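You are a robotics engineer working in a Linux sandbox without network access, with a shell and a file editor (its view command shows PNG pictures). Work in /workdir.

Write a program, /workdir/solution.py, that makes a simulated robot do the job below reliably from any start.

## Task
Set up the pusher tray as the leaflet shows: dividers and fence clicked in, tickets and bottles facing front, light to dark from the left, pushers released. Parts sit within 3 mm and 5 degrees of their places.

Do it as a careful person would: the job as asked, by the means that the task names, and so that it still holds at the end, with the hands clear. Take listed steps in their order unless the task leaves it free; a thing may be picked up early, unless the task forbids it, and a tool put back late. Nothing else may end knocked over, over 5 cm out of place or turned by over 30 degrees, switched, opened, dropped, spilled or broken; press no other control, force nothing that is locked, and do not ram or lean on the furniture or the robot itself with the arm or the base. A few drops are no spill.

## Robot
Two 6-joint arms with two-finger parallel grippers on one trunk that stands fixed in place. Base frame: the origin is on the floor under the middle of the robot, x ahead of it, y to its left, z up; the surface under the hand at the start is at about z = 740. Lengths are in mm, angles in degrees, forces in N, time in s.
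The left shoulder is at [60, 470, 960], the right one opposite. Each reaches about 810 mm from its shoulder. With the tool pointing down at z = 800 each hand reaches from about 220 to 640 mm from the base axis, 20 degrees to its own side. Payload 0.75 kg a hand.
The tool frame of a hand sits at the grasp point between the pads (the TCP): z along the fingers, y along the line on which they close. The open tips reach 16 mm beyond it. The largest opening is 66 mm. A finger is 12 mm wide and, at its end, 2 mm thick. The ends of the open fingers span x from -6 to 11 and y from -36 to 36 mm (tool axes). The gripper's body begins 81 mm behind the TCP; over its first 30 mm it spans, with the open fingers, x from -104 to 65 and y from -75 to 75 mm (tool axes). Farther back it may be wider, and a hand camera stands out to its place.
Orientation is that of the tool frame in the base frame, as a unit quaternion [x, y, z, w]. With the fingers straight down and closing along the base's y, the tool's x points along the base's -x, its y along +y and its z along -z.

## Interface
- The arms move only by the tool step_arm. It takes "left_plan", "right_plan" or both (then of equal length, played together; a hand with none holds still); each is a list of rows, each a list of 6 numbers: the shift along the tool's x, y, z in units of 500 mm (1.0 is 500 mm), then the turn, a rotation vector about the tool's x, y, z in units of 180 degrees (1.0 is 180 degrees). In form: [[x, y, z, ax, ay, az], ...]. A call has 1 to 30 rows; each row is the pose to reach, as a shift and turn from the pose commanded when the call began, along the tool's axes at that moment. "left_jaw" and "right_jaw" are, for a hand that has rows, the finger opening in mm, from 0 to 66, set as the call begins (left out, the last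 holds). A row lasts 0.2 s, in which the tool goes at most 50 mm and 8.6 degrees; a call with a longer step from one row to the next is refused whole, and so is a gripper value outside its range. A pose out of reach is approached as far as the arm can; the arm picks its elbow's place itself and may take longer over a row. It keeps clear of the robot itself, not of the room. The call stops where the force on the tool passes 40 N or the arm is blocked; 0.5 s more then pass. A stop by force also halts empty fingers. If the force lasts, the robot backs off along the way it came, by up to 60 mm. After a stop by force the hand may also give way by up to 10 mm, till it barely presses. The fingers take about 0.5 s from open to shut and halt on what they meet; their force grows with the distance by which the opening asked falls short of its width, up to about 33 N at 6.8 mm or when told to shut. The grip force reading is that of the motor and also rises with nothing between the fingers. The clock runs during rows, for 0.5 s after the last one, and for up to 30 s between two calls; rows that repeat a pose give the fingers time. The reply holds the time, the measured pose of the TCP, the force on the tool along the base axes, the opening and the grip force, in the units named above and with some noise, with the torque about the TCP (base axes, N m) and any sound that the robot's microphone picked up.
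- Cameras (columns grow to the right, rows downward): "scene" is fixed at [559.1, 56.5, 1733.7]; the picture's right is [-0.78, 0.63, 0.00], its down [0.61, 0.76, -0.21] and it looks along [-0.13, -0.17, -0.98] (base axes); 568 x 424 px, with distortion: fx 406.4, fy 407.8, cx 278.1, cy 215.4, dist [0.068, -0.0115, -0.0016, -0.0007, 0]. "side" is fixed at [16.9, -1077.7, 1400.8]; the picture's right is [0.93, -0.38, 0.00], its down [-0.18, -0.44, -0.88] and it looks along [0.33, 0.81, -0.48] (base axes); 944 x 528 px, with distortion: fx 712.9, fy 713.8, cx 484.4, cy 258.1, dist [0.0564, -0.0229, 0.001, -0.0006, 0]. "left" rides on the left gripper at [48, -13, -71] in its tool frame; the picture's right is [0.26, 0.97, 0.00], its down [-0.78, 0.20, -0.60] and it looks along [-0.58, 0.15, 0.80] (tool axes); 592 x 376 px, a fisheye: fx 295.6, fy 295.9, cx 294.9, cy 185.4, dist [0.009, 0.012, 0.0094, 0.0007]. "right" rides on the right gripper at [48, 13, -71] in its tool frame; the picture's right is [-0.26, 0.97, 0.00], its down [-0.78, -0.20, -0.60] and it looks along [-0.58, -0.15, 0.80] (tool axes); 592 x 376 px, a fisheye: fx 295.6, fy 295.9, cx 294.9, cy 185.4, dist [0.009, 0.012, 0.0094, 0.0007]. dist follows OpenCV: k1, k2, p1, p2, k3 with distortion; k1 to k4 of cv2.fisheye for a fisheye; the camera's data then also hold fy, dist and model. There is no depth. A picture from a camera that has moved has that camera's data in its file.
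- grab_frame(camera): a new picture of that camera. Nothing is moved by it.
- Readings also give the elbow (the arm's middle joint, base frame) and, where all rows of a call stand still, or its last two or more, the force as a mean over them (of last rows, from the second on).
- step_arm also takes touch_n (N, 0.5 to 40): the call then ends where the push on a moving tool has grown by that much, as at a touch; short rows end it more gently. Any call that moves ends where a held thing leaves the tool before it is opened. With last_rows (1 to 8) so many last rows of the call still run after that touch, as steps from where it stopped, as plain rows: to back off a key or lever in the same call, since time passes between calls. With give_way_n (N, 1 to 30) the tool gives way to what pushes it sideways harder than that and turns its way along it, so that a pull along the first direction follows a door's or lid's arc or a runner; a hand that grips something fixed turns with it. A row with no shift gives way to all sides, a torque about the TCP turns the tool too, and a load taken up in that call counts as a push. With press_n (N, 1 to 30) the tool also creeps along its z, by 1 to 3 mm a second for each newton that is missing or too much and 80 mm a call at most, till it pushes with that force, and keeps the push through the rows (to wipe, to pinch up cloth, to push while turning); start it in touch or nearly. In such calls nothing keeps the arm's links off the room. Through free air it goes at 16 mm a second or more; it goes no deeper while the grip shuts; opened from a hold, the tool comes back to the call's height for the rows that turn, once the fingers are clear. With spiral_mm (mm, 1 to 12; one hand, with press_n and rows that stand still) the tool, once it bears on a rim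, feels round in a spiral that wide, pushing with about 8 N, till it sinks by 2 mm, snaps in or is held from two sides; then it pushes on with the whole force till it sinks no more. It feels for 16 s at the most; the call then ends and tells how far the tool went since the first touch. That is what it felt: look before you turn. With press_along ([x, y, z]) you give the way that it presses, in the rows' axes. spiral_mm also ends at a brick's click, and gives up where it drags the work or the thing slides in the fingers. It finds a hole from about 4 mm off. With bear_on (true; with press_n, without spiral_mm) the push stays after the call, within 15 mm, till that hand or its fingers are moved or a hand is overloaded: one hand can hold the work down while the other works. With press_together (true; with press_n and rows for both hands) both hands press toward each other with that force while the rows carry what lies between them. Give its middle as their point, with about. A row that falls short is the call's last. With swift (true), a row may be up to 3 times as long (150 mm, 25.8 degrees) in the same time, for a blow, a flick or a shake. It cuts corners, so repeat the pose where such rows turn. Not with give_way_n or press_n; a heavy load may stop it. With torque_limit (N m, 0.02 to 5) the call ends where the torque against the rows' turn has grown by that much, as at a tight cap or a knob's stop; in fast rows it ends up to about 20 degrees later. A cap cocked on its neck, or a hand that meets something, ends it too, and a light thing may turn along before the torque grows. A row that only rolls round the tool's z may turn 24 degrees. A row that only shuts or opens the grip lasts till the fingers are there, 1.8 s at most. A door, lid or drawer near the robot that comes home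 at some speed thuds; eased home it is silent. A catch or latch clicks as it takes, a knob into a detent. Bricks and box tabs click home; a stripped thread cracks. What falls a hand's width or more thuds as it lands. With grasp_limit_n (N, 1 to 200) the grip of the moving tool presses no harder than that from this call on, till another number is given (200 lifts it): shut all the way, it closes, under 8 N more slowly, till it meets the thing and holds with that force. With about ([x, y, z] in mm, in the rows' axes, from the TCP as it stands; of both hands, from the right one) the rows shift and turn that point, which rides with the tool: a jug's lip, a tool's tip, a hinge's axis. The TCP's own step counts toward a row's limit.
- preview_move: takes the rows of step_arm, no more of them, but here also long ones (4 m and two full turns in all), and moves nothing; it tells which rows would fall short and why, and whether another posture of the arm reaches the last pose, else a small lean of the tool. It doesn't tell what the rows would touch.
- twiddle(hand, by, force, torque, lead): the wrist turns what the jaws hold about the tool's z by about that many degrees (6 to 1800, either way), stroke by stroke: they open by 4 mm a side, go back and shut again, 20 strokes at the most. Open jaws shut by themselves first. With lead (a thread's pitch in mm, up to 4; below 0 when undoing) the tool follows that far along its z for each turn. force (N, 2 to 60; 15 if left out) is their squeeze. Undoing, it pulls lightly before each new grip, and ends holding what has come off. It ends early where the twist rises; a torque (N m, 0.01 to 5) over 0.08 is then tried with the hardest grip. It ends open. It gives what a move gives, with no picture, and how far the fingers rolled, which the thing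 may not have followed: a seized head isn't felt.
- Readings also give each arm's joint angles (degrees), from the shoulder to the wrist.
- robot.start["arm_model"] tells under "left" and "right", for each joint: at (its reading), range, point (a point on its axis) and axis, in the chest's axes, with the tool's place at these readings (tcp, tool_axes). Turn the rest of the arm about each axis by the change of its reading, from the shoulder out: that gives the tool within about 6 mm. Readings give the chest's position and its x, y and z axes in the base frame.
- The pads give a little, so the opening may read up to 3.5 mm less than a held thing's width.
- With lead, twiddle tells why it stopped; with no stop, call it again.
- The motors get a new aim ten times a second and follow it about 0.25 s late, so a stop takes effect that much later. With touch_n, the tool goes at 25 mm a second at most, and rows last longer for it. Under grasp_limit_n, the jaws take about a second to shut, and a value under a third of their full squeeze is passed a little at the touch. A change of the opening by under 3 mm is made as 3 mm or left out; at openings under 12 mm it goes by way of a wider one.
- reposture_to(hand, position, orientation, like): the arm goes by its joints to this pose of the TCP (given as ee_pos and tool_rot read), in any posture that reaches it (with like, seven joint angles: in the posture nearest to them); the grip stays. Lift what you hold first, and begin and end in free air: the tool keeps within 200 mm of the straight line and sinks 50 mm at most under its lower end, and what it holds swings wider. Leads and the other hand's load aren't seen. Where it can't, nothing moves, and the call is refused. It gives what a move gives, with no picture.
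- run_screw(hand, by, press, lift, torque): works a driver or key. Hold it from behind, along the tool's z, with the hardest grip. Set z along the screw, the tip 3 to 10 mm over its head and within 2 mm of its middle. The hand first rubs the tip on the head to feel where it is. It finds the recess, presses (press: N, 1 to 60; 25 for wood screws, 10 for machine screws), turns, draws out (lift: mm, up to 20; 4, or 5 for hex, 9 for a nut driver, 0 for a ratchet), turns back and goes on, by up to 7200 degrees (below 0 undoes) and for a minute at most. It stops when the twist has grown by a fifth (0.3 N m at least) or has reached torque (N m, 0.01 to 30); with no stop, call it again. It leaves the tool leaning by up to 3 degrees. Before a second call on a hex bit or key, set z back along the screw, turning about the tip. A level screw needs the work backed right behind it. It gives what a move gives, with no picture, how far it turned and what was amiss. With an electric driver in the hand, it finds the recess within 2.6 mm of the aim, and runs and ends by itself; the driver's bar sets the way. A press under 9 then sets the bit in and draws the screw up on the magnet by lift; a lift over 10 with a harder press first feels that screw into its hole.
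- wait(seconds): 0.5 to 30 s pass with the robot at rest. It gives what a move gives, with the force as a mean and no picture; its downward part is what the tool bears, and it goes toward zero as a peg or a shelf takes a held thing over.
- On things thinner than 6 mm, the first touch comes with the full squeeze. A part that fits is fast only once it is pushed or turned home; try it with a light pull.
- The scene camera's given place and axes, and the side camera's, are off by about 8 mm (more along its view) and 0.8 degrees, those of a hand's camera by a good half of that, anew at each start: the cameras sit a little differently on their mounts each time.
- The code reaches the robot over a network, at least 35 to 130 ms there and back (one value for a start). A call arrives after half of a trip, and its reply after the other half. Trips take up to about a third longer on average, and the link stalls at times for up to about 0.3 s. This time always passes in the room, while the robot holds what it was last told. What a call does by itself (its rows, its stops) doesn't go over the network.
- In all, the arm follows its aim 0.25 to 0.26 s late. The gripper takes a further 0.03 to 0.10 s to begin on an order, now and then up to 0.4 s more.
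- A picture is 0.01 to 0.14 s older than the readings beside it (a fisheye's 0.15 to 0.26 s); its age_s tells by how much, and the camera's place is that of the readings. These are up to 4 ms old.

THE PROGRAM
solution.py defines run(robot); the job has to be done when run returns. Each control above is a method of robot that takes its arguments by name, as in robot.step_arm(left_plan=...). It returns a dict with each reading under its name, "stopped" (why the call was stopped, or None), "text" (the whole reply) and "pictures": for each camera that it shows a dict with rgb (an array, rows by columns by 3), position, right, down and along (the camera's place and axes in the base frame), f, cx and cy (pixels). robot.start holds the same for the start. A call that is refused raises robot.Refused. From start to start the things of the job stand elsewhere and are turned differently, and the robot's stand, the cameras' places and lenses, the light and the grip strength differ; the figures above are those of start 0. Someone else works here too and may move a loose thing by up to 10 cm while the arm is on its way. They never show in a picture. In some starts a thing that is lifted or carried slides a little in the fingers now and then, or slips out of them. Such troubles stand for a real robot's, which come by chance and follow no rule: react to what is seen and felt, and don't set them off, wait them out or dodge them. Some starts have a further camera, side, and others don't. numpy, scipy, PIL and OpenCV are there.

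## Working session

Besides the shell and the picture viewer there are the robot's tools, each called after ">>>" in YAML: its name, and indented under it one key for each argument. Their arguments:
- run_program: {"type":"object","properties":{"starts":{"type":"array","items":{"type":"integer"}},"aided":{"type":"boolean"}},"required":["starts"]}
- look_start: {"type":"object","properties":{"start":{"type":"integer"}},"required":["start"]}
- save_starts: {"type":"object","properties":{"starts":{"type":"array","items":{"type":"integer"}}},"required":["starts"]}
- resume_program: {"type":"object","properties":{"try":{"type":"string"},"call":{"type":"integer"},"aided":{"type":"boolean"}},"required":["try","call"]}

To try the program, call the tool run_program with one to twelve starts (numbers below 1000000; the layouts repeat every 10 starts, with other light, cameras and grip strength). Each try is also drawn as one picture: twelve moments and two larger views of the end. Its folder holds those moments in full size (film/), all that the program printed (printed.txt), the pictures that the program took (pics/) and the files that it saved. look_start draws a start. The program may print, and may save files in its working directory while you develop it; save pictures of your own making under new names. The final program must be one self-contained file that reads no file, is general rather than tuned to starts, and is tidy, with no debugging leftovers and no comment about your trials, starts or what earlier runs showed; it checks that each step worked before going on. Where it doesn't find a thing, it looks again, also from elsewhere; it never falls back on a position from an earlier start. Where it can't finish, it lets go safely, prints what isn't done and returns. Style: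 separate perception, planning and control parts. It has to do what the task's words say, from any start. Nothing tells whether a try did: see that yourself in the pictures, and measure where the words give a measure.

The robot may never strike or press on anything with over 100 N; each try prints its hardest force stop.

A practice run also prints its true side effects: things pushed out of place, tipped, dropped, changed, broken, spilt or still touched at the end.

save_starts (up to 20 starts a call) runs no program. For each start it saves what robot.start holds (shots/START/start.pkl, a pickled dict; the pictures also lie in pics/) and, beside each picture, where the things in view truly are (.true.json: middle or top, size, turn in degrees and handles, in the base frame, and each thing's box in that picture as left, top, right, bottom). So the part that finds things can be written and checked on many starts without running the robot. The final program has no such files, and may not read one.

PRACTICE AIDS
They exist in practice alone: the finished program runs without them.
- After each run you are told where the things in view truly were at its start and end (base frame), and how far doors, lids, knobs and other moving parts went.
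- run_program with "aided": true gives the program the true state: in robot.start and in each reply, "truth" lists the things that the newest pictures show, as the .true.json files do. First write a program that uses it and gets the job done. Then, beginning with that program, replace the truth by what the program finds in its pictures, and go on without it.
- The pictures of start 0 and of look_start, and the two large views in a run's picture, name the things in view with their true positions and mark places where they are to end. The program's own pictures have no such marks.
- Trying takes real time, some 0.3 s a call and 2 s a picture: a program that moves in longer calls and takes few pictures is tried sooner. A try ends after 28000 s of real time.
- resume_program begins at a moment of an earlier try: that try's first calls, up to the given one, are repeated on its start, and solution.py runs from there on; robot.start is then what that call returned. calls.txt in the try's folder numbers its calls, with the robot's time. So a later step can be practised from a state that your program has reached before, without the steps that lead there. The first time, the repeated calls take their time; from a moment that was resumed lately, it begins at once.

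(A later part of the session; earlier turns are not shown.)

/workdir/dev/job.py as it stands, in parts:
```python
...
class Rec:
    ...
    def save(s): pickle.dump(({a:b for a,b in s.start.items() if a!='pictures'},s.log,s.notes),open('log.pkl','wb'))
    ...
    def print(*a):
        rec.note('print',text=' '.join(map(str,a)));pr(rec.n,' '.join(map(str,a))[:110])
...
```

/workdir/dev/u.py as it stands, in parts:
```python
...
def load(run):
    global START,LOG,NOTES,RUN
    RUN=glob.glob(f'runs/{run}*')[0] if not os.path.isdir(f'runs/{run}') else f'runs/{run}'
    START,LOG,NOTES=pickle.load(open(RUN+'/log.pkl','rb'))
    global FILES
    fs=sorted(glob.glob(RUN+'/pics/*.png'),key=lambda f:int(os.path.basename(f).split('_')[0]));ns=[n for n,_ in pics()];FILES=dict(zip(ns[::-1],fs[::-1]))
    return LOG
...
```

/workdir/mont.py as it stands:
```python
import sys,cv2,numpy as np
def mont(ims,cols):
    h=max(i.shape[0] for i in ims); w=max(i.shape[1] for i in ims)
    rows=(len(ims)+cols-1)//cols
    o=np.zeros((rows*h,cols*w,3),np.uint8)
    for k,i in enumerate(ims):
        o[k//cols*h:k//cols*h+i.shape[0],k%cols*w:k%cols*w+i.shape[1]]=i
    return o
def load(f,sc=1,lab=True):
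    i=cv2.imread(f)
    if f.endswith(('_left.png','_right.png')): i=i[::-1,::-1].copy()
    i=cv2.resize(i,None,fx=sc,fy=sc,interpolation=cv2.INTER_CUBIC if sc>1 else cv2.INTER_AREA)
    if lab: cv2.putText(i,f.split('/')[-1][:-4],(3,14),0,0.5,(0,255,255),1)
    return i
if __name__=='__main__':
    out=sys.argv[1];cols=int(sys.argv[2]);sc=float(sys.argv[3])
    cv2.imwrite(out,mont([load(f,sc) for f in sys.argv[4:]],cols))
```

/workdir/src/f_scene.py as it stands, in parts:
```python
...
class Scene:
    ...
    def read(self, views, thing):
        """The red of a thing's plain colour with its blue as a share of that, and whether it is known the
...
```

```bash
cd /workdir && cat src/a_geometry.py src/b_kin.py; cat dev/job.py dev/u.py dev/s.py
```

```text
import copy
import itertools

import cv2
import numpy as np
from scipy.spatial.transform import Rotation


# ======================================================================================
# Geometry: poses are 4 x 4 matrices, lengths are in mm and angles in degrees
# ======================================================================================

def turn(vector):
    """Rotation matrix of a rotation vector."""
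    return cv2.Rodrigues(np.radians(np.asarray(vector, float)))[0]


def turn_vector(matrix):
    return Rotation.from_matrix(matrix[:3, :3]).as_rotvec(degrees=True)


def pose(position=(0, 0, 0), rotation=None):
    matrix = np.eye(4)
    matrix[:3, 3] = position
    if rotation is not None:
        matrix[:3, :3] = rotation
    return matrix


def shift(x=0.0, y=0.0, z=0.0):
    return pose((x, y, z))


def spin(x=0.0, y=0.0, z=0.0):
    return pose(rotation=turn((x, y, z)))


def nudge(six):
    """Pose of a shift and a rotation vector."""
    return pose(six[:3], turn(six[3:6]))


def as_six(matrix):
    return np.r_[matrix[:3, 3], turn_vector(matrix)]


def inverse(matrix):
    return pose(-matrix[:3, :3].T @ matrix[:3, 3], matrix[:3, :3].T)


def carry(matrix, points):
    return np.asarray(points, float) @ matrix[:3, :3].T + matrix[:3, 3]


def flat_pose(x, y, z, yaw):
    return pose((x, y, z), turn((0, 0, yaw)))


def yaw_of(matrix):
    return np.degrees(np.arctan2(matrix[1, 0], matrix[0, 0]))


def wrap(angle, period=360.0):
    return (angle + period / 2) % period - period / 2


def unit(vectors):
    return vectors / (np.linalg.norm(vectors, axis=-1, keepdims=True) + 1e-12)


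def norm(vector):
    return float(np.linalg.norm(vector))


def angle_between(first, second):
    return np.degrees(np.arccos(np.clip(first @ second / (norm(first) * norm(second)), -1, 1)))


def angle_about(axis, first, second):
    """The turn about a unit axis that takes one direction nearest to another."""
    return np.degrees(np.arctan2(np.linalg.det([axis, first, second]), first @ second - (axis @ first) * (axis @ second)))


def jacobian(function, x, step=1e-3):
    """Value and forward-difference derivative of a vector function."""
    value = function(x)
    columns = [(function(x + step * e) - value) / step for e in np.eye(len(x))]
    return value, np.stack(columns, axis=-1)


def box_corners(low, high):
    return np.array(list(itertools.product(*zip(low, high))), float)


def hull_points(corners, spacing=6.0):
    """Points along the lines between all corners of a convex body, thinned out to about the given spacing."""
    corners = np.asarray(corners, float)
    points = np.concatenate([corners] + [np.linspace(a, b, 2 + int(2 * norm(b - a) / spacing))
                                         for a, b in itertools.combinations(corners, 2)])
    first = np.unique(np.round(points / spacing), axis=0, return_index=True)[1]
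    return points[np.union1d(first, np.arange(len(corners)))]


FINGERS_DOWN = pose(rotation=np.diag([-1.0, 1.0, -1.0]))


def pointing(x, y, z, heading=0.0, pitch=0.0):
    """Pose of a tool whose fingers point down and, by the pitch, ahead along the heading."""
    return shift(x, y, z) @ spin(z=heading) @ spin(y=-pitch) @ FINGERS_DOWN


class Linkage:
    """Kinematics of one arm, built from the robot's own description of it."""

    def __init__(self, model, chest):
        moving = [i for i, (low, high) in enumerate(model["range"]) if high > low]
        self.moving = moving
        self.home = np.array(model["at"])[moving]
        self.limits = np.array(model["range"])[moving]
        self.points = carry(chest, np.array(model["point"])[moving])
        self.axes = unit(np.array(model["axis"])[moving] @ chest[:3, :3].T)
        left, _, right = np.linalg.svd(np.array(model["tool_axes"]).T)
        self.home_tool = chest @ pose(model["tcp"], left @ right)
        self.shoulder = self.points[1]
        self.wrist_back = norm(self.home_tool[:3, 3] - self.points[4])

    def with_errors(self, errors):
        """The same arm with joint offsets (6), longer links (2), a displaced tool (6) and base (6)."""
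        other = copy.deepcopy(self)
        other.home = self.home - errors[0:6]
        for length, first, last, carried in ((errors[6], 1, 2, 2), (errors[7], 2, 4, 3)):
            growth = length * unit(self.points[last] - self.points[first])
            other.points[carried:] += growth
            other.home_tool[:3, 3] += growth
        base = pose(self.shoulder) @ nudge(errors[14:20]) @ pose(-self.shoulder)
        other.points, other.axes = carry(base, other.points), self.axes @ base[:3, :3].T
        other.home_tool = base @ other.home_tool @ nudge(errors[8:14])
        return other

    def chain(self, angles):
        """Tool pose, and a point on the axis of each joint with the axis's direction."""
        moved = np.eye(4)
        points, axes = np.empty((6, 3)), np.empty((6, 3))
        for i in range(6):
            points[i] = carry(moved, self.points[i])
            axes[i] = moved[:3, :3] @ self.axes[i]
            rotation = turn(self.axes[i] * (angles[i] - self.home[i]))
            moved = moved @ pose(self.points[i] - rotation @ self.points[i], rotation)
        return moved @ self.home_tool, points, axes

    def forward(self, angles):
        return self.chain(angles)[0]

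    def rates(self, angles):
        """Tool pose, and the tool's shift and turn (base axes) for a degree of each joint."""
        tool, points, axes = self.chain(angles)
        return tool, np.vstack([np.radians(np.cross(axes, tool[:3, 3] - points)).T, axes.T])

    def estimate(self, goal):
        """Joint angles, in closed form, with the elbow and the wrist bent the way that they are at the start."""
        (base, shoulder, elbow, _, wrist, _), axes = self.points, self.axes
        change, moved = np.zeros(6), goal @ inverse(self.home_tool)
        wanted = carry(moved, wrist)
        change[0] = angle_about(axes[0], wrist - base, wanted - base)
        wanted = base + turn(-change[0] * axes[0]) @ (wanted - base) - shoulder
        upper, lower = norm(elbow - shoulder), norm(wrist - elbow)
        bend = np.degrees(np.arccos(np.clip((wanted @ wanted - upper ** 2 - lower ** 2) / (2 * upper * lower), -1, 1)))
        now = angle_about(axes[2], elbow - shoulder, wrist - elbow)
        change[2] = np.sign(now) * bend - now
        change[1] = angle_about(axes[1], elbow - shoulder + turn(change[2] * axes[2]) @ (wrist - elbow), wanted)
        rest = (turn(change[0] * axes[0]) @ turn(change[1] * axes[1]) @ turn(change[2] * axes[2])).T @ moved[:3, :3]
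        change[3] = angle_about(axes[3], axes[5], rest @ axes[5])
        change[4] = angle_about(axes[4], axes[5], turn(-change[3] * axes[3]) @ rest @ axes[5])
        rest = (turn(change[3] * axes[3]) @ turn(change[4] * axes[4])).T @ rest
        change[5] = angle_about(axes[5], axes[4], rest @ axes[4])
        return wrap(self.home + change)

    def solve(self, goal, angles):
        """Joint angles that reach the goal, from ones that nearly do."""
        for _ in range(12):
            tool, rates = self.rates(angles)
            miss = np.r_[goal[:3, 3] - tool[:3, 3], turn_vector(goal[:3, :3] @ tool[:3, :3].T)]
            if np.abs(miss).max() < 2e-3:
                break
            step = np.linalg.solve(rates.T @ rates + 1e-4 * np.eye(6), rates.T @ miss)
            angles = angles + step / max(1.0, np.abs(step).max() / 20)
        return angles

    def stretch(self, tool):
        """Distance from the shoulder to the wrist."""
        return norm(tool[:3, 3] - self.wrist_back * tool[:3, 2] - self.shoulder)


import pickle, sys, traceback, zlib, base64, time, io
np.set_printoptions(precision=2,suppress=True,linewidth=200)
QUIET=True
_SH=dict(TRAY=TRAY,PUSHER=PUSHER,TICKET=TICKET,BOTTLE=BOTTLE,DIVIDER=DIVIDER,FENCE=FENCE)
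def _ids():
    d={'shape '+k:v for k,v in _SH.items()}
    d.update({'slot %d'%i:s for i,s in enumerate(SLOTS+STOPOVERS)});return d
def freeze(o):
    ids={id(v):k for k,v in _ids().items()};memo={}
    def f(x):
        if id(x) in ids: return ('@id',ids[id(x)])
        if isinstance(x,Rec) or type(x).__name__=='Robot': return ('@robot',)
        if isinstance(x,View): return None
        if isinstance(x,Shape): return ('@tray',)
        if type(x).__name__ in('Job','Hand','Linkage','Scene','Thing','Transfer','Slot','Grasp'):
            if id(x) in memo: return ('@ref',memo[id(x)])
            memo[id(x)]=len(memo);n=memo[id(x)];return ('@obj',n,type(x).__name__,{k:f(v) for k,v in x.__dict__.items()})
        if isinstance(x,list): return [f(v) for v in x]
        if isinstance(x,tuple): return ('@tuple',[f(v) for v in x])
        if isinstance(x,dict): return ('@dict',[(f(k),f(v)) for k,v in x.items()])
        return x
    return zlib.compress(pickle.dumps(f(o)))
def thaw(b,robot=None):
    ids=_ids();memo={}
    def f(x):
        if isinstance(x,list): return [f(v) for v in x]
        if isinstance(x,tuple) and x and isinstance(x[0],str):
            if x[0]=='@tuple': return tuple(f(v) for v in x[1])
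            if x[0]=='@id': return ids[x[1]]
            if x[0]=='@robot': return robot
            if x[0]=='@tray': return None
            if x[0]=='@ref': return memo[x[1]]
            if x[0]=='@dict': return {f(k):f(v) for k,v in x[1]}
            if x[0]=='@obj':
                c=globals()[x[2]];o=memo[x[1]]=c.__new__(c);o.__dict__.update({k:f(v) for k,v in x[3].items()})
                if x[2]=='Scene' and o.tray_shape is None:o.tray_shape=tray_shape(o.parked)
                return o
        return x
    return f(pickle.loads(zlib.decompress(b)))
class Rec:
    def __init__(s,robot,n=0):
        s.r=robot;s.start=robot.start;s.Refused=robot.Refused;s.n=n;s.log=[];s.notes=[];s.hands=[]
    def __getattr__(s,name):
        if name.startswith('__'): raise AttributeError(name)
        f=getattr(s.r,name)
        def g(**k):
            o=f(**k);s.n+=1
            d={a:b for a,b in o.items() if a not in('pictures','text')}
            fr=sys._getframe(1);st=[]
            while fr and len(st)<9: st.append(fr.f_code.co_name);fr=fr.f_back
            d['stack']=st
            if o.get('stopped'): d['text']=o['text']
            if name=='grab_frame':
                d['pic']={a:b for a,b in o['pictures'][k['camera']].items() if a!='rgb'}
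                for h in s.hands:
                    if h.side==k['camera']: d.update(tool=h.tool,mount=h.mount,opening=h.opening,angles=h.angles)
            else: d.pop('truth',None)
            s.log.append((s.n,name,k,d))
            return o
        return g
    def note(s,tag,**k): s.notes.append((s.n,tag,k))
    def save(s): pickle.dump(({a:b for a,b in s.start.items() if a!='pictures'},s.log,s.notes),open('log.pkl','wb'))
_run=run
def run(robot):
    global locate,print
    rec=Rec(robot);loc=locate;pr=print
    def locate(views,shape,guess,spread,*a,**k):
        f=loc(views,shape,guess,spread,*a,**k);fr=sys._getframe(1)
        rec.note('fit',shape=shape.name,by=(fr.f_code.co_name,fr.f_back.f_code.co_name),guess=guess,pose=f.pose,share=f.share,n=f.looked_for,views=len(views));return f
    def print(*a):
        rec.note('print',text=' '.join(map(str,a)));pr(rec.n,' '.join(map(str,a))[:110])
    def wrapm(cls,name,before=None,after=None):
        m=getattr(cls,name,None)
        if m is None:return
        def w(self,*a,**k):
            if before:before(self,*a)
            r=m(self,*a,**k)
            if after:after(self,r,*a,**k)
            return r
        setattr(cls,name,w)
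    init=Job.__init__
    def new(self,r):
        if 'RESUME' in globals(): rec.n=RESUME[0];self.__dict__.update(thaw(base64.b64decode(RESUME[1]),rec).__dict__)
        else: init(self,r)
        rec.hands=self.hands;rec.job=self
    Job.__init__=new
    wrapm(Job,'advance',lambda j:rec.note('check '+open_slots(j.scene)[0].name,state=freeze(j)))
    wrapm(Job,'recover',lambda j:rec.note('check recover %d'%j.troubles,state=freeze(j)))
    wrapm(Job,'inspect',lambda j:rec.note('check inspect',state=freeze(j)))
    wrapm(Job,'identify',lambda j,t:rec.note('identify',thing=str(t),pose=t.pose))
    wrapm(Scene,'find_again',None,lambda s,r,v,t,*a:print('find',t,'LOST' if t.lost else (t.middle.round(),round(tilt_of(t.pose)),round(yaw_of(t.pose)))))
    wrapm(Job,'survey',lambda j:rec.note('check survey',state=freeze(j)))
    wrapm(Job,'release',lambda j,l,*a:rec.note('check pusher %d'%l,state=freeze(j)))
    wrapm(Job,'pick',lambda j,t,*a:rec.note('pick',side=t.hand.side,thing=str(t.thing),pose=t.thing.pose,grasp=t.grasp.tool,slot=t.slot.name if t.slot else 'table',place=t.place,cost=t.cost))
    wrapm(Hand,'take',None,lambda h,r,*a,**k:rec.log and rec.log[-1][3].update(tool=h.tool))
    wrapm(Job,'lower',None,lambda j,r,h,s,*a,**k:r or print('retry',s.name))
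    wrapm(Hand,'move',None,lambda h,r,*a,**k:rec.log[-1][3].update(goal=a[-1]))
    t0=time.process_time();global MOST_TROUBLES;MOST_TROUBLES=globals().get('DEV_TROUBLES',4)
    try: (experiment if 'experiment' in globals() else _run)(rec)
    except Exception: pr(rec.n,traceback.format_exc()[-500:])
    try: rec.note('check end',state=freeze(rec.job))
    except Exception: pass
    pr('calls',rec.n,'cpu',round(time.process_time()-t0))
    rec.save()
import sys,json,glob,os,pickle,time
sys.path.insert(0,'/workdir');os.chdir('/workdir')
for _f in sorted(glob.glob('/workdir/src/*.py')): exec(compile(open(_f).read(),_f,'exec'))
from mont import mont
np.set_printoptions(precision=2,suppress=True,linewidth=200)
def show(c,sc=1.5,gam=1.0):
    im=(255*(c.rgb[...,::-1]/255.)**gam).astype(np.uint8)
    im=cv2.resize(im,None,fx=sc,fy=sc,interpolation=cv2.INTER_CUBIC)
    return im
def dots(im,uv,col=(0,0,255),sc=1.5,r=1):
    for p in (np.asarray(uv).reshape(-1,2)+.5)*sc-.5:
        if np.abs(p).max()<1e4: cv2.circle(im,tuple(np.round(p*16).astype(int)),int(r*16),col,-1,cv2.LINE_AA,4)
def maskline(im,view,sc=1.5):
    for c in cv2.findContours(view.blocked,cv2.RETR_LIST,cv2.CHAIN_APPROX_NONE)[0]: dots(im,c[::4,0],(0,255,255),sc,.7)
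def flip(im): return im[::-1,::-1].copy()
def chest(st): return pose(st['chest position'])
def reading(o,h): return pose(o[h+'_ee_pos'],Rotation.from_quat(o[h+'_tool_rot']).as_matrix())
def load(run):
    global START,LOG,NOTES,RUN
    RUN=glob.glob(f'runs/{run}*')[0] if not os.path.isdir(f'runs/{run}') else f'runs/{run}'
    START,LOG,NOTES=pickle.load(open(RUN+'/log.pkl','rb'))
    global FILES
    fs=sorted(glob.glob(RUN+'/pics/*.png'),key=lambda f:int(os.path.basename(f).split('_')[0]));ns=[n for n,_ in pics()];FILES=dict(zip(ns[::-1],fs[::-1]))
    return LOG
def pics(): return [(n,k['camera']) for n,name,k,d in LOG if name=='grab_frame']
def view(n):
    _,_,k,d=[x for x in LOG if x[0]==n][0]
    v=View(dict(d['pic'],rgb=cv2.imread(FILES[n])[...,::-1]));v.d=d;v.n=n;v.side=k['camera']
    if 'tool' in d: v.tool=d['tool'];v.mount=d['mount'];v.pose=d['tool']@d['mount'];v.blocked=finger_mask(v,d['mount'],d['opening'])
    return v
def lab(im,t): cv2.putText(im,str(t),(3,14),0,0.5,(0,255,255),1);return im
def sheet(ns,cols=3,sc=1,out='v/a.png',gam=1.0):
    cv2.imwrite(out,mont([lab(flip(show(view(n),sc,gam)) if view(n).side in('left','right') else show(view(n),sc,gam),n) for n in ns],cols))
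def moves(a,b,h='left'):
    K=Linkage(START['arm_model'][h],chest(START))
    for n,name,k,d in LOG:
        if a<=n<=b and name=='step_arm' and h+'_plan' in k:
            print(n,len(k[h+'_plan']),np.array(k[h+'_plan'][-1])*ROW_UNITS,'pos',d[h+'_ee_pos'],'q',np.array(d[h+'_joint angles'])[K.moving],'F',d.get(h+'_mean force',d[h+'_wrist_force']),d[h+'_gripper_width'],d['stopped'] or '',{a:b for a,b in d.items() if not a.startswith(('left_','right_','chest','time','stopped','left joints','right joints'))} or '')
def lags(h='left',T=None):
    K=Linkage(START['arm_model'][h],chest(START));q=K.home.copy();T=K.home_tool if T is None else T;out=[]
    for n,name,k,d in LOG:
        if name=='reposture_to' and k['hand']==h: T=pose(k['position'],Rotation.from_quat(k['orientation']).as_matrix())
        elif name=='step_arm' and h+'_plan' in k: T=T@nudge(np.array(k[h+'_plan'][-1])*ROW_UNITS)
        else: continue
        qm=np.array(d[h+'_joint angles'])[K.moving]
        if d['stopped']: T=reading(d,h)
        qc=K.solve(T,qm);out.append((n,qc,qm,d))
    return out
def crop(v,cx,cy,w,h,sc,gam=1.0,pts=None):
    im=show(v,sc,gam)
    if pts is not None: dots(im,pts,sc=sc,r=1)
    im=flip(im);return im[max(0,int((cy-h/2)*sc)):int((cy+h/2)*sc),max(0,int((cx-w/2)*sc)):int((cx+w/2)*sc)]
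def state(tag):
    n,_,k=[x for x in NOTES if x[1]=='check '+tag][-1];hs,st=pickle.loads(k['state']);H={}
    for d in hs:
        h=Hand.__new__(Hand);h.__dict__.update(d)
        for k in('links','read_links'):
            l=Linkage.__new__(Linkage);l.__dict__.update(d[k]);setattr(h,k,l)
        H[h.side]=h
    return H,st
def tagged(tag,side=None): return [v for v in (view(n) for n,t,_ in NOTES if t==tag) if side in(None,v.side)]
def truths(W): return [(t['name'],W@flat_pose(t['centre'][0],t['centre'][1],t['foot_top_z'][0],t['yaw']+90)) for t in START['truth']]
def overlay(v,shape,T,sc=3,boxes=(),w=200,h=200):
    im=show(v,sc);ps=[]
    for e,c in zip(shape.layers,((0,0,255),(0,255,0),(255,0,255))):
        p=edge_pixels(v,e,inverse(v.pose)@T,[(inverse(T)@f,a,b) for f,a,b in boxes])[1];dots(im,p,c,sc,1);ps.append(p)
    p=np.concatenate(ps);c=(p.min(0)+p.max(0))/2 if len(p) else v.size/2
    x=int(np.clip(c[0]-w/2,0,v.size[0]-w)*sc);y=int(np.clip(c[1]-h/2,0,v.size[1]-h)*sc)
    im=im[y:y+int(h*sc),x:x+int(w*sc)];return flip(im) if v.fisheye else im
def close_views(tag,key,starts=range(20,30),run='009'):
    out=[]
    for s in starts:
        load(f'{run}_start{s}');H,(tray,W)=state('cal');TT=[T for n,T in truths(W) if key in n]
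        for v in tagged(tag):
            T=min(TT,key=lambda T:norm((inverse(T)@v.tool)[:2,3]-((-10,0) if 'side' in tag else (-40,0))));v.s=s;v.all=truths(W);out.append((v,T))
    return out
_j=open('/workdir/dev/job.py').read();exec(_j[_j.index('import pickle'):_j.index('_run=run')])
def job(tag):
    return thaw([x for x in NOTES if x[1]=='check '+tag][-1][2]['state'])
def tpose(t):
    T=flat_pose(t['centre'][0],t['centre'][1],t['foot_top_z'][0],t['yaw']+90)
    return T@spin(z=-90) if 'ticket' in t['name'] else T
def truth_at(n):
    for m,name,k,d in LOG[::-1]:
        if m<=n and 'truth' in d: return d['truth']
    return START.get('truth',[])
def W0():
    S=[thaw(x[2]['state']).scene for x in NOTES if x[1].startswith('check')][0]
    return S.tray@inverse(tpose([t for t in START['truth'] if 'tray' in t['name']][0])) if 'truth' in START else np.eye(4)
def story(a=0,b=9999,mv=False):
    W=W0();ev=[(n,1,t,k) for n,t,k in NOTES]+[(n,0,name,(k,d)) for n,name,k,d in LOG];ev.sort(key=lambda e:e[:2])
    f1=lambda x:' '.join('%.1f'%v for v in x)
    for n,_,t,k in ev:
        if not a<=n<=b: continue
        if t=='fit' and (k['by'][1] in ('colour','take_stock') or k['by'][0]=='search'): continue
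        if t=='fit':
            c=[W@tpose(x) for x in truth_at(n) if k['shape'] in x['name']];e=''
            if c:
                T=min(c,key=lambda T:norm((T-k['pose'])[:3,3]));e=as_six(inverse(T)@k['pose']) if (inverse(T)@k['pose'])[0,0]>0 else as_six(inverse(T@spin(z=180))@k['pose']);e=f1(e) if norm(e[:3])<25 else ''
            print(n,'  ',k['shape'],k['by'][0] if k['by'][0]!='measure' else k['by'][1],'%.2f/%d'%(k['share'],k['n']),'| d',f1(as_six(inverse(k['guess'])@k['pose'])),'| err',e)
        elif t=='pick': print(n,'PICK',k['side'],k['thing'],'->',k['slot'],'p%.0f h%.0f'%(pitch_of(k['grasp']),heading_of(k['grasp'])),f1(k['pose'][:3,3]))
        elif t=='print': print(n,'PRINT',k['text'])
        elif t=='step_arm':
            k,d=k;s='left' if 'left_plan' in k else 'right'
            if d['stopped'] or 'heard' in d or mv:
                print(n,d['stack'][1:3],f1(d['tool'][:3,3]) if 'tool' in d else '','miss '+f1(np.r_[(d['tool']-d['goal'])[:3,3]]) if 'goal' in d and 'tool' in d else '','F',f1(d.get(s+'_mean force',d[s+'_wrist_force'])),'w',d[s+'_gripper_width'],d.get('heard',''),(d['stopped'] or '')[:120])
exec(open('/workdir/dev/u.py').read())
load(sys.argv[1]);story(int(sys.argv[2]),int(sys.argv[3]),len(sys.argv)>4)
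```

```bash
cd /workdir && cat src/c_view.py src/d_fingers.py; python3 dev/s.py 015_start59 536 552 m
```

```text
# ======================================================================================
# Perception: cameras and fitting of edge models
# ======================================================================================

BLOOM = 0.25    # pixels by which bright areas spill over their edges


class View:
    """One picture with its lens model; `blocked` marks the pixels that the fingers and their load hide."""

    def __init__(self, picture):
        self.rgb = np.ascontiguousarray(picture["rgb"][..., :3], np.uint8)
        self.size = np.array(self.rgb.shape[1::-1])
        self.focal = np.array([picture["f"], picture.get("fy", picture["f"])])
        self.centre = np.array([picture["cx"], picture["cy"]])
        self.dist = np.r_[picture.get("dist", []), np.zeros(5)][:5]
        self.fisheye = picture.get("model") == "fisheye"
        left, _, right = np.linalg.svd(np.c_[picture["right"], picture["down"], picture["along"]])
        self.stated = pose(picture["position"], left @ right)
        self.pose = self.stated
        self.blocked = np.zeros(self.rgb.shape[:2], np.uint8)
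        self.smooth = cv2.GaussianBlur(self.rgb.astype(np.float32), (0, 0), 0.7)
        red, green, blue = self.smooth.transpose(2, 0, 1)
        self.images = {"grey": (red + green + blue) / 3, "pale": red.copy(), "warm": red - blue, "red": red - green,
                       "warm or pale": np.dstack([red - blue, 0.4 * red])}

    def project(self, points):
        """Pixels of points given in the camera's frame."""
        k = self.dist
        if self.fisheye:
            radius = np.hypot(points[..., 0], points[..., 1]) + 1e-9
            angle = np.arctan2(radius, points[..., 2])
            a2 = np.minimum(angle * angle, 2.5)
            bent = angle * (1 + a2 * (k[0] + a2 * (k[1] + a2 * (k[2] + a2 * k[3]))))
            return points[..., :2] * (bent / radius)[..., None] * self.focal + self.centre
        depth = np.maximum(points[..., 2], 1.0)
        x, y = points[..., 0] / depth, points[..., 1] / depth
        r2 = np.minimum(x * x + y * y, 2.0)
        gain = 1 + r2 * (k[0] + r2 * (k[1] + r2 * k[4]))
        bent = np.stack([x * gain + 2 * k[2] * x * y + k[3] * (r2 + 2 * x * x),
                         y * gain + k[2] * (r2 + 2 * y * y) + 2 * k[3] * x * y], axis=-1)
        return bent * self.focal + self.centre

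    def rays(self, pixels):
        """Directions in the room along which the given pixels look."""
        wanted = (np.asarray(pixels, float) - self.centre) / self.focal
        flat = wanted.copy()
        for _ in range(10):
            radius = np.linalg.norm(flat, axis=-1, keepdims=True) + 1e-9
            if self.fisheye:
                rays = np.concatenate([flat * np.sin(radius) / radius, np.cos(radius)], axis=-1)
            else:
                rays = unit(np.concatenate([flat, np.ones_like(radius)], axis=-1))
            flat += wanted - (self.project(1000 * rays) - self.centre) / self.focal
        return rays @ self.pose[:3, :3].T

    def on_level(self, pixels, height):
        """Points at a given height that the pixels show."""
        rays = self.rays(pixels)
        return self.pose[:3, 3] + rays * (height - self.pose[2, 3]) / np.minimum(rays[..., 2:], -1e-3)

    def pixels(self, points, frame=None):
        """Pixels of points given in the room, or in a frame that stands in the room."""
        to_camera = inverse(self.pose) if frame is None else inverse(self.pose) @ frame
        return self.project(carry(to_camera, points))

    def cover(self, bodies, margin=3):
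        """The pixels of convex bodies, given by their corners in the camera's frame, with a margin."""
        mask = np.zeros(self.rgb.shape[:2], np.uint8)
        parts = np.linspace(0, 1, 17)[:, None]
        for corners in bodies:
            middle = unit(unit(corners).mean(axis=0))
            across = np.linalg.svd(middle[None])[2][1:]
            flat = (corners @ across.T / np.maximum(corners @ middle, 1.0)[:, None]).astype(np.float32)
            ring = corners[cv2.convexHull(flat, returnPoints=False)[:, 0]]
            outline = np.concatenate([a + parts * (b - a) for a, b in zip(ring, np.roll(ring, -1, axis=0))])
            cv2.fillPoly(mask, [np.round(self.project(outline)).astype(np.int32)], 1)
        return cv2.dilate(mask, cv2.getStructuringElement(cv2.MORPH_ELLIPSE, (2 * margin + 1,) * 2))

    def hide(self, boxes):
        """Mark what lies behind boxes (frame, low corner, high corner) as blocked."""
        self.blocked = self.blocked | self.cover([carry(inverse(self.pose) @ frame, box_corners(low, high))
                                                  for frame, low, high in boxes], 5)

    def shows(self, pixels, border=3):
        """Which pixels lie in the picture and are not blocked."""
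        inside = ((pixels > border) & (pixels < self.size - 1 - border)).all(axis=-1)
        index = np.clip(np.round(pixels), 0, self.size - 1).astype(int)
        return inside & (self.blocked[index[..., 1], index[..., 0]] == 0)


def sample(image, pixels):
    """Bilinear values of an image at an array of pixels."""
    flat = np.asarray(pixels, np.float32).reshape(-1, 2)
    width = 512
    padded = np.zeros((-(-max(len(flat), 1) // width) * width, 2), np.float32)
    padded[:len(flat)] = flat
    values = cv2.remap(image, padded.reshape(-1, width, 2), None, cv2.INTER_LINEAR,
                       borderMode=cv2.BORDER_REPLICATE)
    values = values.reshape((-1,) + image.shape[2:])[:len(flat)]
    return values.reshape(pixels.shape[:-1] + image.shape[2:])


class Edges:
    """Points along the straight edges of a thing, in the thing's own frame, as one kind of image shows them.

    An edge is (start, end, bright, faces): `bright` points to its brighter side, and `faces` holds
    the normal of a face that has to be in view, and optionally of one that has to be turned away.
    `boxes` are parts of the thing that can hide the edges.
    """

    def __init__(self, image, edges, spacing=4.0, boxes=()):
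        self.image, self.listed = image, edges
        self.boxes = [(np.eye(4), np.array(low, float), np.array(high, float)) for low, high in boxes]
        rows = []
        for start, end, bright, faces in edges:
            start, end = np.array(start, float), np.array(end, float)
            count = max(1, int(round(norm(end - start) / spacing)))
            seen, unseen = (list(faces) + [(0, 0, 0)] * 2)[:2]
            for part in (np.arange(count) + 0.5) / count:
                rows.append(np.r_[start + part * (end - start), unit(end - start), bright, seen, unseen])
        self.rows = np.array(rows)

    points = property(lambda self: self.rows[:, 0:3])
    along = property(lambda self: self.rows[:, 3:6])
    bright = property(lambda self: self.rows[:, 6:9])

    def facing(self, eye):
        """Which points show as an edge from the given place."""
        sight = unit(eye - self.points)
        seen, unseen = self.rows[:, 9:12], self.rows[:, 12:15]
        toward, away = (sight * seen).sum(axis=1), (sight * unseen).sum(axis=1)
        return np.where(unseen.any(axis=1), (toward > 0) & (away < 0), (toward > 0.04) | ~seen.any(axis=1))


def box_outline(low, high, sign=1.0, skip=()):
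    """The edges that can form the outline of a box; sign 1 for a box darker than what lies behind."""
    corners = np.array([low, high], float)
    edges = []
    for axis in range(3):
        a, b = (axis + 1) % 3, (axis + 2) % 3
        for i in (0, 1):
            for j in (0, 1):
                start, first, second = corners[0].copy(), np.zeros(3), np.zeros(3)
                start[a], start[b] = corners[i, a], corners[j, b]
                end = start.copy()
                end[axis] = corners[1, axis]
                first[a], second[b] = 2 * i - 1, 2 * j - 1
                for seen, unseen in ((first, second), (second, first)):
                    if not any((seen == s).all() or (unseen == s).all() for s in np.array(skip).reshape(-1, 3)):
                        edges.append((start, end, sign * (first + second), (seen, unseen)))
    return edges


def top_outline(low, high, height):
    """The edges of a level rectangle that is brighter than what lies round it."""
    (x0, y0), (x1, y1) = low, high
    ring = np.array([(x0, y0, height), (x1, y0, height), (x1, y1, height), (x0, y1, height)], float)
    return [(a, b, unit(np.cross((0, 0, 1), b - a)), [(0, 0, 1)]) for a, b in zip(ring, np.roll(ring, -1, axis=0))]


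def cylinder_outline(radius, bottom, top, sides=20):
    """The edges that can form the outline of a dark upright cylinder."""
    def outward(angle):
        return turn((0, 0, angle))[:, 0]

    edges, up, half = [], np.array([0.0, 0.0, 1.0]), 180.0 / sides
    for angle in np.arange(sides) * 2 * half:
        out = outward(angle)
        middle, aside = radius * out, np.cross(up, out)
        for sense in (1, -1):
            edges.append((middle + (bottom + 2) * up, middle + (top - 2) * up, out,
                          [outward(angle + sense * half), outward(angle - sense * half)]))
        for faces in ([up, out], [out, up]):
            edges.append((middle + top * up - aside, middle + top * up + aside, out + up, faces))
        edges.append((middle + bottom * up - aside, middle + bottom * up + aside, out - up, [out]))
    return edges


def hidden_by(boxes, eye, points):
    """Which points lie behind one of the boxes (frame, low corner, high corner)."""
    hidden = np.zeros(len(points), bool)
    for frame, low, high in boxes:
        back = inverse(frame)
        origin = carry(back, eye)
        way = carry(back, points) - origin
        way[np.abs(way) < 1e-9] = 1e-9
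        first, second = (low - origin) / way, (high - origin) / way
        enter, leave = np.minimum(first, second).max(axis=1), np.maximum(first, second).min(axis=1)
        hidden |= (enter < leave) & (leave > 0) & (enter < 1 - 4 / np.linalg.norm(way, axis=1))
    return hidden


def edge_pixels(view, edges, placed, boxes=()):
    """Indices, pixels and bright-side normals of the edge points in view; `placed` maps to the camera."""
    eye = inverse(placed)[:3, 3]
    pixels = view.project(carry(placed, edges.points))
    index = np.flatnonzero(edges.facing(eye) & view.shows(pixels))
    index = index[~hidden_by(edges.boxes + list(boxes), eye, edges.points[index])]
    pixels, points = pixels[index], edges.points[index]
    along = view.project(carry(placed, points + 0.1 * edges.along[index])) - pixels
    normals = unit(along[:, ::-1] * [-1, 1])
    aside = view.project(carry(placed, points + 0.1 * edges.bright[index])) - pixels
    return index, pixels, normals * np.sign((aside * normals).sum(axis=1))[:, None]


def find_steps(image, pixels, normals, reach):
    """Offset along each normal to the best rise of any of the image's layers within reach, and its steepness."""
    offsets = np.arange(-reach - 0.5, reach + 0.6, 0.5)
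    profile = sample(image, pixels[:, None] + normals[:, None] * offsets[None, :, None])
    slope = np.atleast_3d(profile[:, 2:] - profile[:, :-2]).max(axis=2)
    peaks = (slope[:, 1:-1] >= slope[:, :-2]) & (slope[:, 1:-1] >= slope[:, 2:])
    liking = np.sqrt(np.maximum(slope[:, 1:-1], 0)) * peaks * (1 - 0.4 * (offsets[2:-2] / reach) ** 2)
    best, row = liking.argmax(axis=1) + 1, np.arange(len(pixels))
    before, top, after = slope[row, best - 1], slope[row, best], slope[row, best + 1]
    between = np.clip(0.5 * (before - after) / np.minimum(before - 2 * top + after, -1e-6), -1, 1)
    return offsets[best + 1] + 0.5 * between + BLOOM, np.where(liking.max(axis=1) > 0, top, 0.0)


class Fit:
    """Result of an edge fit: parameters, what the picture tells of them, and the share of points found."""

    def __init__(self, x, information, found, looked_for):
        self.x, self.information, self.found, self.looked_for = x, information, found, looked_for
        self.share = found / max(looked_for, 1)


def fit_edges(parts, spread, x=None, reaches=(12, 8, 5, 3, 2, 2), least_step=4.0):
    """Fit parameters so that edge models lie on the edges in pictures.

    A part is (view, edges, place, boxes); place(x) maps the edges' frame to the camera's.
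    `spread` holds the standard deviations of the parameters about zero, or their covariance.
    """
    spread = np.asarray(spread, float)
    prior = np.linalg.inv(spread) if spread.ndim == 2 else np.diag(spread ** -2.0)
    x = np.zeros(len(prior)) if x is None else np.array(x, float)
    information, found, looked_for = 0 * prior, 0, 0
    for reach in reaches:
        matches, looked_for = [], 0
        for view, edges, place, boxes in parts:
            index, pixels, normals = edge_pixels(view, edges, place(x), boxes)
            looked_for += len(index)
            if len(index):
                offset, steepness = find_steps(view.images[edges.image], pixels, normals, reach)
                good = steepness > least_step
                matches.append((view, place, edges.points[index[good]], normals[good],
                                (pixels + normals * offset[:, None])[good]))
        if sum(len(match[2]) for match in matches) < 6:
            return Fit(x, 0 * prior, 0, looked_for)

        def misses(values):
            return np.concatenate([((view.project(carry(place(values), points)) - targets) * normals).sum(axis=1)
                                   for view, place, points, normals, targets in matches])

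        miss, slopes = jacobian(misses, x)
        noise = 0.5 + 0.25 * reach
        step = np.zeros(len(x))
        for _ in range(4):
            weight = 1 / (1 + ((miss + slopes @ step) / (0.2 * reach)) ** 2) ** 2 / noise ** 2
            information = slopes.T @ (slopes * weight[:, None])
            step = -np.linalg.solve(information + prior, slopes.T @ (miss * weight) + prior @ x)
        x = x + step
        found = int((np.abs(miss + slopes @ step) < 0.8).sum())
    return Fit(x, information, found, looked_for)


def soft_slopes(view, image, blur):
    """Direction of the slope of an image at each pixel, faded where the slope is weak or hidden."""
    soft = cv2.GaussianBlur(np.atleast_3d(view.images[image])[..., 0], (0, 0), blur)
    slopes = np.dstack([cv2.Sobel(soft, cv2.CV_32F, 1, 0), cv2.Sobel(soft, cv2.CV_32F, 0, 1)]) / 8
    slopes /= np.linalg.norm(slopes, axis=2, keepdims=True) + 6.0 / blur
    slopes[view.blocked > 0] = 0
    return slopes


def sweep(view, shape, rest, frame, half, yaws, step, blur):
    """How well a picture supports a thing at each place of a grid in a frame's x-y plane, for each yaw.

    `rest` is its pose over such a place. Gives the grid's coordinates, the summed support and the
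    number of edge points in view.
    """
    xs, ys = (np.arange(-int(size / step), int(size / step) + 1) * step for size in half)
    pad = int(np.linalg.norm(carry(rest, shape.skin)[:, :2], axis=1).max() / step) + 3
    wide = np.stack(np.meshgrid(*(np.arange(-pad, len(v) + pad) * step + v[0] for v in (xs, ys)), indexing="ij"), -1)
    to_camera = inverse(view.pose) @ frame
    eye = inverse(to_camera)[:3, 3]
    support, count = np.zeros((2, len(yaws), len(xs), len(ys)), np.float32)
    for edges in shape.layers:
        slopes = soft_slopes(view, edges.image, blur)
        rows = Edges(edges.image, edges.listed, shape.coarse).rows.reshape(-1, 5, 3) @ rest[:3, :3].T
        rows[:, 0] += rest[:3, 3]
        levels = np.round(rows[:, 0, 2])
        for level in np.unique(levels):
            points = np.dstack([wide, np.full(wide.shape[:2], level)])
            pixels = view.project(carry(to_camera, points))
            slope = sample(slopes, pixels)
            # The image's slope as a direction in the frame, square to the line of sight.
            rise = np.stack([((view.project(carry(to_camera, points + axis)) - pixels) * slope).sum(axis=-1)
                             for axis in np.eye(3)], axis=-1)
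            rise = (unit(rise) * np.linalg.norm(slope, axis=-1, keepdims=True)).astype(np.float32)
            sight = unit(eye - points).astype(np.float32)
            twist, shown = np.cross(sight, rise), view.shows(pixels)
            for k, yaw in enumerate(yaws):
                chosen = rows[levels == level] @ turn((0, 0, yaw)).T
                for point, along, bright, seen, unseen in chosen.astype(np.float32):
                    i, j = pad + np.round(point[:2] / step).astype(int)
                    window = np.s_[i:i + len(xs), j:j + len(ys)]
                    valid = shown[window] & (np.abs(sight[window] @ along) < 0.97)
                    if seen.any():
                        valid &= sight[window] @ seen > 0.04
                    if unseen.any():
                        valid &= sight[window] @ unseen < -0.02
                    agreement = (twist[window] @ along) * np.sign(sight[window] @ np.cross(bright, along))
                    agreement /= np.sqrt(np.maximum(1 - (sight[window] @ along) ** 2, 0.05))
                    support[k] += valid * agreement * np.abs(agreement)
                    count[k] += valid
    return xs, ys, support, count


# One finger in the tool's frame; y counts outward from the face of its tip.
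FINGER_TIP_NEAR, FINGER_TIP_FAR = (7.6, 0.05, 16.4), (-2.1, -0.1, 16.0)
FINGER_BACK = ((7.26, 1.79, 17.07), (17.4, 22.8, -31.6))
FINGER_FRONT = ((-2.1, -0.1, 16.0), (-24.17, 6.17, -45.16))
FINGER_HULLS = (
    [(7.6, 0, 16.5), (-2.1, 0, 16.2), (7.3, 1.8, 17.1), (-2.1, 1.8, 16.5), (19.5, 27.2, -42), (17, 5.5, -42),
     (-28.5, 7.3, -57), (-28.5, 20, -57), (-5, 26, -42)],
    [(19, 5.5, -40), (19, 25.5, -40), (24, 5.5, -44), (24, 25.5, -44), (25, 6, -51), (25, 25.5, -51), (23, 7, -57),
     (23, 26, -57), (16, 7, -62), (16, 27, -62), (-30, 7.5, -62), (-30, 26, -62), (-30, 7.5, -75), (-30, 26, -75)])
# The hand cameras on their mounts, in the tool's frame, before calibration.
MOUNTS = {"left": pose((47.7, -12.6, -70.7), turn((-31.16, -23.98, 72.42))),
          "right": pose((48.3, 12.6, -70.8), turn((-25.68, -33.40, 100.78)))}


def finger_points(points, opening, side):
    return (np.array(points, float) + (0, opening / 2, 0)) * (1, side, 1)


def finger_edges(opening):
    edges = []
    for side in (1, -1):
        for ends, bright, trim in (((FINGER_TIP_NEAR, FINGER_TIP_FAR), (0, -side, 0), 0.15),
                                   (FINGER_BACK, (1, side, 1), 0.04), (FINGER_FRONT, (0, -side, 0), 0.04)):
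            start, end = finger_points(ends, opening, side)
            edges.append((start + trim * (end - start), end - trim * (end - start), bright, ()))
    return Edges("shade", edges, 1.2)


def finger_mask(view, mount, opening):
    """Pixels that the fingers hide."""
    return view.cover([carry(inverse(mount), finger_points(hull, opening, side))
                       for side in (1, -1) for hull in FINGER_HULLS])


def calibrate_mount(hand, shots):
    """True place of a hand's camera in the tool's frame, from pictures of the fingers at known openings."""
    def place(x):
        return inverse(MOUNTS[hand] @ nudge(x))

    for view, _ in shots:
        view.images["shade"] = np.minimum(view.images["grey"], 160)
    parts = [(view, finger_edges(opening), place, ()) for view, opening in shots]
    fit = fit_edges(parts, (3, 3, 6, 0.35, 0.35, 0.35), reaches=(40, 30, 20, 12, 6, 3, 2, 2), least_step=8)
    return MOUNTS[hand] @ nudge(fit.x), fit.share
536 ['follow', 'move'] 394.7 -40.4 888.2 miss -0.3 0.6 1.1 F -0.7 -0.8 -4.9 w 33.8  
537 ['follow', 'move'] 337.3 -41.8 931.0 miss -2.0 2.2 2.9 F 6.6 10.9 -0.1 w 65.8  
538    tray measure_tray 0.85/112 | d 0.2 -0.1 -0.3 0.0 0.0 -0.0 | err 1.2 -0.2 -0.3 0.0 0.0 -0.0
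538    bottle check_placed 0.88/49 | d 1.5 0.4 0.2 -0.2 0.1 -1.2 | err 0.8 -0.8 -0.1 -0.1 0.1 0.7
539 ['follow', 'move'] 244.8 -388.5 820.4 miss 3.3 11.9 2.9 F 2.7 5.4 -1.9 w 65.8  
540    bottle measure 0.86/112 | d 1.4 -0.6 -0.6 0.1 0.1 -0.3 | err 5.0 -1.3 -0.6 0.1 0.1 0.6
540    bottle read 0.86/112 | d 0.0 0.0 -0.0 0.0 0.0 0.0 | err 5.0 -1.3 -0.6 0.2 0.1 0.7
540 PICK right cocoa bottle -> cocoa bottle 3 p-0 h-0 303.4 -409.4 739.4
541 ['follow', 'move'] 273.2 -385.4 911.2 miss 1.5 9.8 3.8 F -1.5 0.7 -5.0 w 65.8  
542    bottle measure 0.96/112 | d -0.8 1.0 -1.1 -0.2 0.0 -0.6 | err 4.2 -0.4 -1.6 -0.1 0.1 -0.0
543 ['grip', 'pick'] 273.6 -385.2 911.4  F -0.6 0.2 -4.1 w 51.8  
544 ['follow', 'move'] 305.1 -400.1 868.0 miss 1.9 8.1 2.6 F -6.2 -0.8 -0.5 w 51.8  
545    bottle measure 0.74/223 | d 0.1 -0.3 -0.2 -0.1 0.0 0.1 | err 4.3 -0.6 -1.8 -0.2 0.2 0.1
546 ['follow', 'move'] 305.3 -399.4 856.0 miss 1.9 8.9 2.8 F 1.2 1.7 3.8 w 33.8  
547 ['follow', 'move'] 309.5 -397.0 850.2  F -2.7 -1.3 3.8 w 33.8  stopped in row 6 (right hand): the force on the tool passed its limit at 53 N (the readings are from after the stop); th
547 PRINT Trouble: the right arm was stopped: stopped in row 6 (right hand): the force on the tool passed its limit at 53 N (the readings are from after the stop); the commanded pose is now the measured one
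548 ['grip', 'free_hand'] 309.1 -396.0 850.4  F -2.2 0.4 2.2 w 39.8  
549 ['follow', 'move'] 310.7 -396.3 882.3 miss 1.6 -0.3 1.9 F -1.6 0.7 -5.2 w 39.8  
550 ['follow', 'move'] 312.8 -396.3 887.9 miss 2.1 -0.0 2.9 F -0.2 0.6 -4.3 w 39.8  
551 ['follow', 'move'] 329.3 -402.4 1060.3 miss -0.7 -2.4 0.3 F -6.1 -0.6 -4.2 w 65.8  
```

```bash
cd /workdir && python3 - <<'X'
exec(open('dev/u.py').read())
for run,ns in (('015_start59',[539]),):
    load(run)
    for n,name,k,d in LOG:
        if n in ns: print(n,name,{a:b for a,b in d.items() if a not in('tool','goal','stack') and not a.startswith('left')}, len(k.get('right_plan',[])))
keys={}
for r in sorted(glob.glob('runs/015_start*')):
    load(os.path.basename(r))
    for n,name,k,d in LOG:
        for a in d:
            keys.setdefault(a,[]).append((r[-2:],n))
for a,v in keys.items(): print(a,len(v),v[:3] if len(v)<60 else '')
X
sed -n 539,540p runs/015_start59/calls.txt | cut -c1-300; ls runs/015_start59
```

```text
539 step_arm {'stopped': None, 'time_s': 865.9, 'right_ee_pos': [242.9, -396.2, 821.3], 'right_tool_rot': [0.194, 0.944, -0.074, 0.257], 'right_wrist_force': [2.7, 5.4, -1.9], 'right_torque': [-0.11, -0.01, -0.02], 'right_gripper_width': 65.8, 'right_finger_force': 0.1, 'right_joint angles': [52.9, -6.3, 0.0, 161.4, -60.8, 35.5, 130.1], 'right_elbow': [75.9, -449.0, 1265.0], 'right hand out of reach, approached as far as the arm can': "row 13 (row 13: the arm would meet the robot's body; short by 11.0 mm and 0.0 degrees)", "right joints allow a turn about the tool's z of": [0.0, -40.0], 'chest position': [-0.0, -0.2, 960.2], 'chest axes': [[1.0, 0.0, 0.0], [0.0, 1.0, 0.0], [0.0, 0.0, 1.0]]} 15
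stopped 7779 
time_s 6066 
left_ee_pos 6066 
left_tool_rot 6066 
left_wrist_force 6066 
left_torque 6066 
left_gripper_width 6066 
left_finger_force 6066 
left_joint angles 6066 
left_elbow 6066 
right_ee_pos 6066 
right_tool_rot 6066 
right_wrist_force 6066 
right_torque 6066 
right_gripper_width 6066 
right_finger_force 6066 
right_joint angles 6066 
right_elbow 6066 
chest position 6066 
chest axes 6066 
stack 7779 
tool 7755 
left_mean force 5774 
right_mean force 5774 
left joints allow a turn about the tool's z of 2254 
taken 1713 
truth 1713 
pic 1713 
mount 1689 
opening 1689 
angles 1689 
goal 4443 
right joints allow a turn about the tool's z of 3779 
heard 56 [('50', 98), ('51', 125), ('51', 182)]
right hand out of reach, approached as far as the arm can 9 [('52', 566), ('56', 524), ('58', 561)]
stopped in row 4 (right hand) 1 [('53', 517)]
text 2 [('53', 517), ('59', 547)]
stops so far 13 [('59', 547), ('59', 548), ('59', 549)]
stopped in row 6 (right hand) 1 [('59', 547)]
539 865.9 s step_arm
540 866.0 s grab_frame
calls.txt
film
film.png
log.pkl
pics
printed.txt
solution.py
```

```bash
cd /workdir && python3 - <<'X'
exec(open('dev/u.py').read())
rows=[]
for r in sorted(glob.glob('runs/01[2-5]_start*')):
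    try: load(os.path.basename(r))
    except Exception as e: continue
    for n,name,k,d in LOG:
        for a in d:
            if 'out of reach' in a:
                s=a.split()[0]
                print(r[5:],n,d['stack'][2:5],d[s+'_ee_pos'],np.array(d[s+'_joint angles'])[[0,1,3,4,5,6]],str(d[a])[:130])
        if name=='step_arm':
            s='left' if 'left_plan' in k else 'right'
            rows.append((s=='right',any('out of reach' in a for a in d),*d[s+'_ee_pos'],*np.array(d[s+'_joint angles'])[[0,1,3,4,5,6]]))
rows=np.array(rows,float);np.save('v/rows.npy',rows)
ok=rows[rows[:,1]==0]
print(len(ok)); o=ok[np.argsort(-ok[:,7])[:25]];print(o)
X
```

```text
014_start45 507 ['move', 'w', 'travel'] [227.2, -289.3, 821.3] [ 68.2  -2.9 158.1 -79.6  26.7 121.5] row 3 (row 3: the arm would meet the robot's body; short by 4.0 mm and 0.0 degrees)
015_start52 566 ['move', 'w', 'travel'] [225.3, -349.6, 819.4] [ 65.3  -5.2 160.9 -63.6  33.9 134.2] row 14 (row 14: the arm would meet the robot's body; short by 7.0 mm and 0.0 degrees)
015_start56 524 ['move', 'w', 'travel'] [245.8, -406.9, 827.6] [ 42.3 -16.1 169.1 -79.1  23.5 116.6] row 15 (row 15: the arm would meet the robot's body; short by 6.0 mm and 1.0 degrees)
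015_start58 561 ['move', 'w', 'travel'] [258.5, -450.4, 829.7] [ -20.6  -14.1  165.7   67.7   28.4 -118.5] row 4 (row 4: the arm would meet the robot's body; short by 4.0 mm and 0.0 degrees)
015_start59 539 ['move', 'w', 'travel'] [242.9, -396.2, 821.3] [ 52.9  -6.3 161.4 -60.8  35.5 130.1] row 13 (row 13: the arm would meet the robot's body; short by 11.0 mm and 0.0 degrees)
015_start59 557 ['move', 'w', 'travel'] [182.7, -409.4, 919.5] [ 41.1 -59.1 160.6 -11.7  59.6  66.9] row 18 (row 18: the arm would meet the robot's body; short by 5.0 mm and 4.0 degrees)
015_start64 588 ['move', 'w', 'travel'] [242.3, -376.9, 831.8] [ 58.5  -8.8 161.6 -62.9  36.9 130.5] row 13 (row 13: the arm would meet the robot's body; short by 6.0 mm and 0.0 degrees)
015_start64 596 ['move', 'w', 'travel'] [161.3, -436.0, 945.7] [-23.2 -48.3 152.5  20.9  84.4   5.5] row 14 (row 14: the arm would meet the robot's body; short by 7.0 mm and 5.0 degrees)
015_start64 598 ['move', 'w', 'travel'] [159.1, -447.9, 935.5] [-35.7 -56.6 157.1  22.5  83.1 -65.4] row 14 (row 14: the arm would meet the robot's body; short by 2.0 mm and 6.0 degrees)
015_start68 581 ['move', 'w', 'travel'] [257.0, -443.1, 834.6] [ -17.7  -16.9  166.6   67.3   27.7 -114.2] row 4 (row 4: the arm would meet the robot's body; short by 4.0 mm and 0.0 degrees)
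11223
[[   1.     0.   258.5 -444.5  861.5  -16.2  -26.3  163.6   47.3   32.9  -90. ]
 [   1.     0.   259.4 -451.8  856.5  -19.7  -23.4  163.2   49.5   33.7  -96.8]
 [   1.     0.   246.2 -386.7  828.4   55.1   -8.8  163.1  -67.3   34.7  131.5]
 [   1.     0.   242.5 -403.9  821.8   50.4   -7.7  162.2  -59.8   34.7  128. ]
 [   1.     0.   242.2 -377.4  831.5   58.4   -8.8  161.7  -63.1   36.8  130.6]
 [   1.     0.   242.4 -373.5  864.1   59.2  -17.5  158.4  -50.1   44.5  114.8]
 [   1.     0.   226.9 -290.7  822.1   68.7   -3.   158.2  -78.8   27.5  121.7]
 [   1.     0.   263.5 -330.6  865.4   22.2  -19.2  157.5   44.9   21.8  -72.3]
 [   1.     0.   229.2 -290.4  842.7   68.6   -8.7  156.9  -66.8   30.1  107.8]
 [   1.     0.   230.3 -292.4  849.1   67.8  -10.8  156.9  -63.7   30.4  103.3]
 [   1.     0.   216.6 -372.4  920.1   59.5  -39.7  155.9  -31.4   55.2  136.3]
 [   1.     0.   243.2 -370.5  890.9   59.9  -22.7  155.1  -44.3   51.3  107. ]
 [   1.     0.   317.5 -393.9  908.2   30.8  -24.3  152.9  -44.4   28.5   70.4]
 [   1.     0.   317.3 -393.   907.8   30.8  -24.3  152.8  -43.9   28.4   69.7]
 [   1.     0.   284.3 -335.   824.7   50.7   -1.   152.8  -67.4   28.5  121.1]
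 [   1.     0.   280.9 -329.2  818.3   53.3    1.6  151.9  -67.9   30.   126.2]
 [   1.     0.   252.  -314.6  827.4   62.1   -0.9  151.3  -56.5   35.8  128.2]
 [   1.     0.   285.  -324.5  823.2   52.6    0.7  151.2  -66.7   29.6  122.6]
 [   1.     0.   253.1 -313.8  835.8   62.1   -2.8  150.7  -54.    37.1  124.7]
 [   1.     0.   273.1 -500.8  933.8  -29.3  -34.3  150.1   29.4   52.1 -126.7]
 [   1.     0.   289.2 -360.6  915.7   25.8  -28.3  150.    -0.7   32.    56.8]
 [   1.     0.   324.9 -351.1  828.2   40.7    1.1  149.2  -71.1   25.9  110.6]
 [   0.     0.   255.   362.5  864.    10.9  -12.7  148.3   28.8   45.2  -98.8]
 [   1.     0.   324.6 -351.1  847.6   40.6   -3.5  148.2  -60.5   28.1   99.2]
 [   0.     0.   255.   362.2  863.8   11.   -12.5  148.1   28.8   45.4  -98.8]]
```

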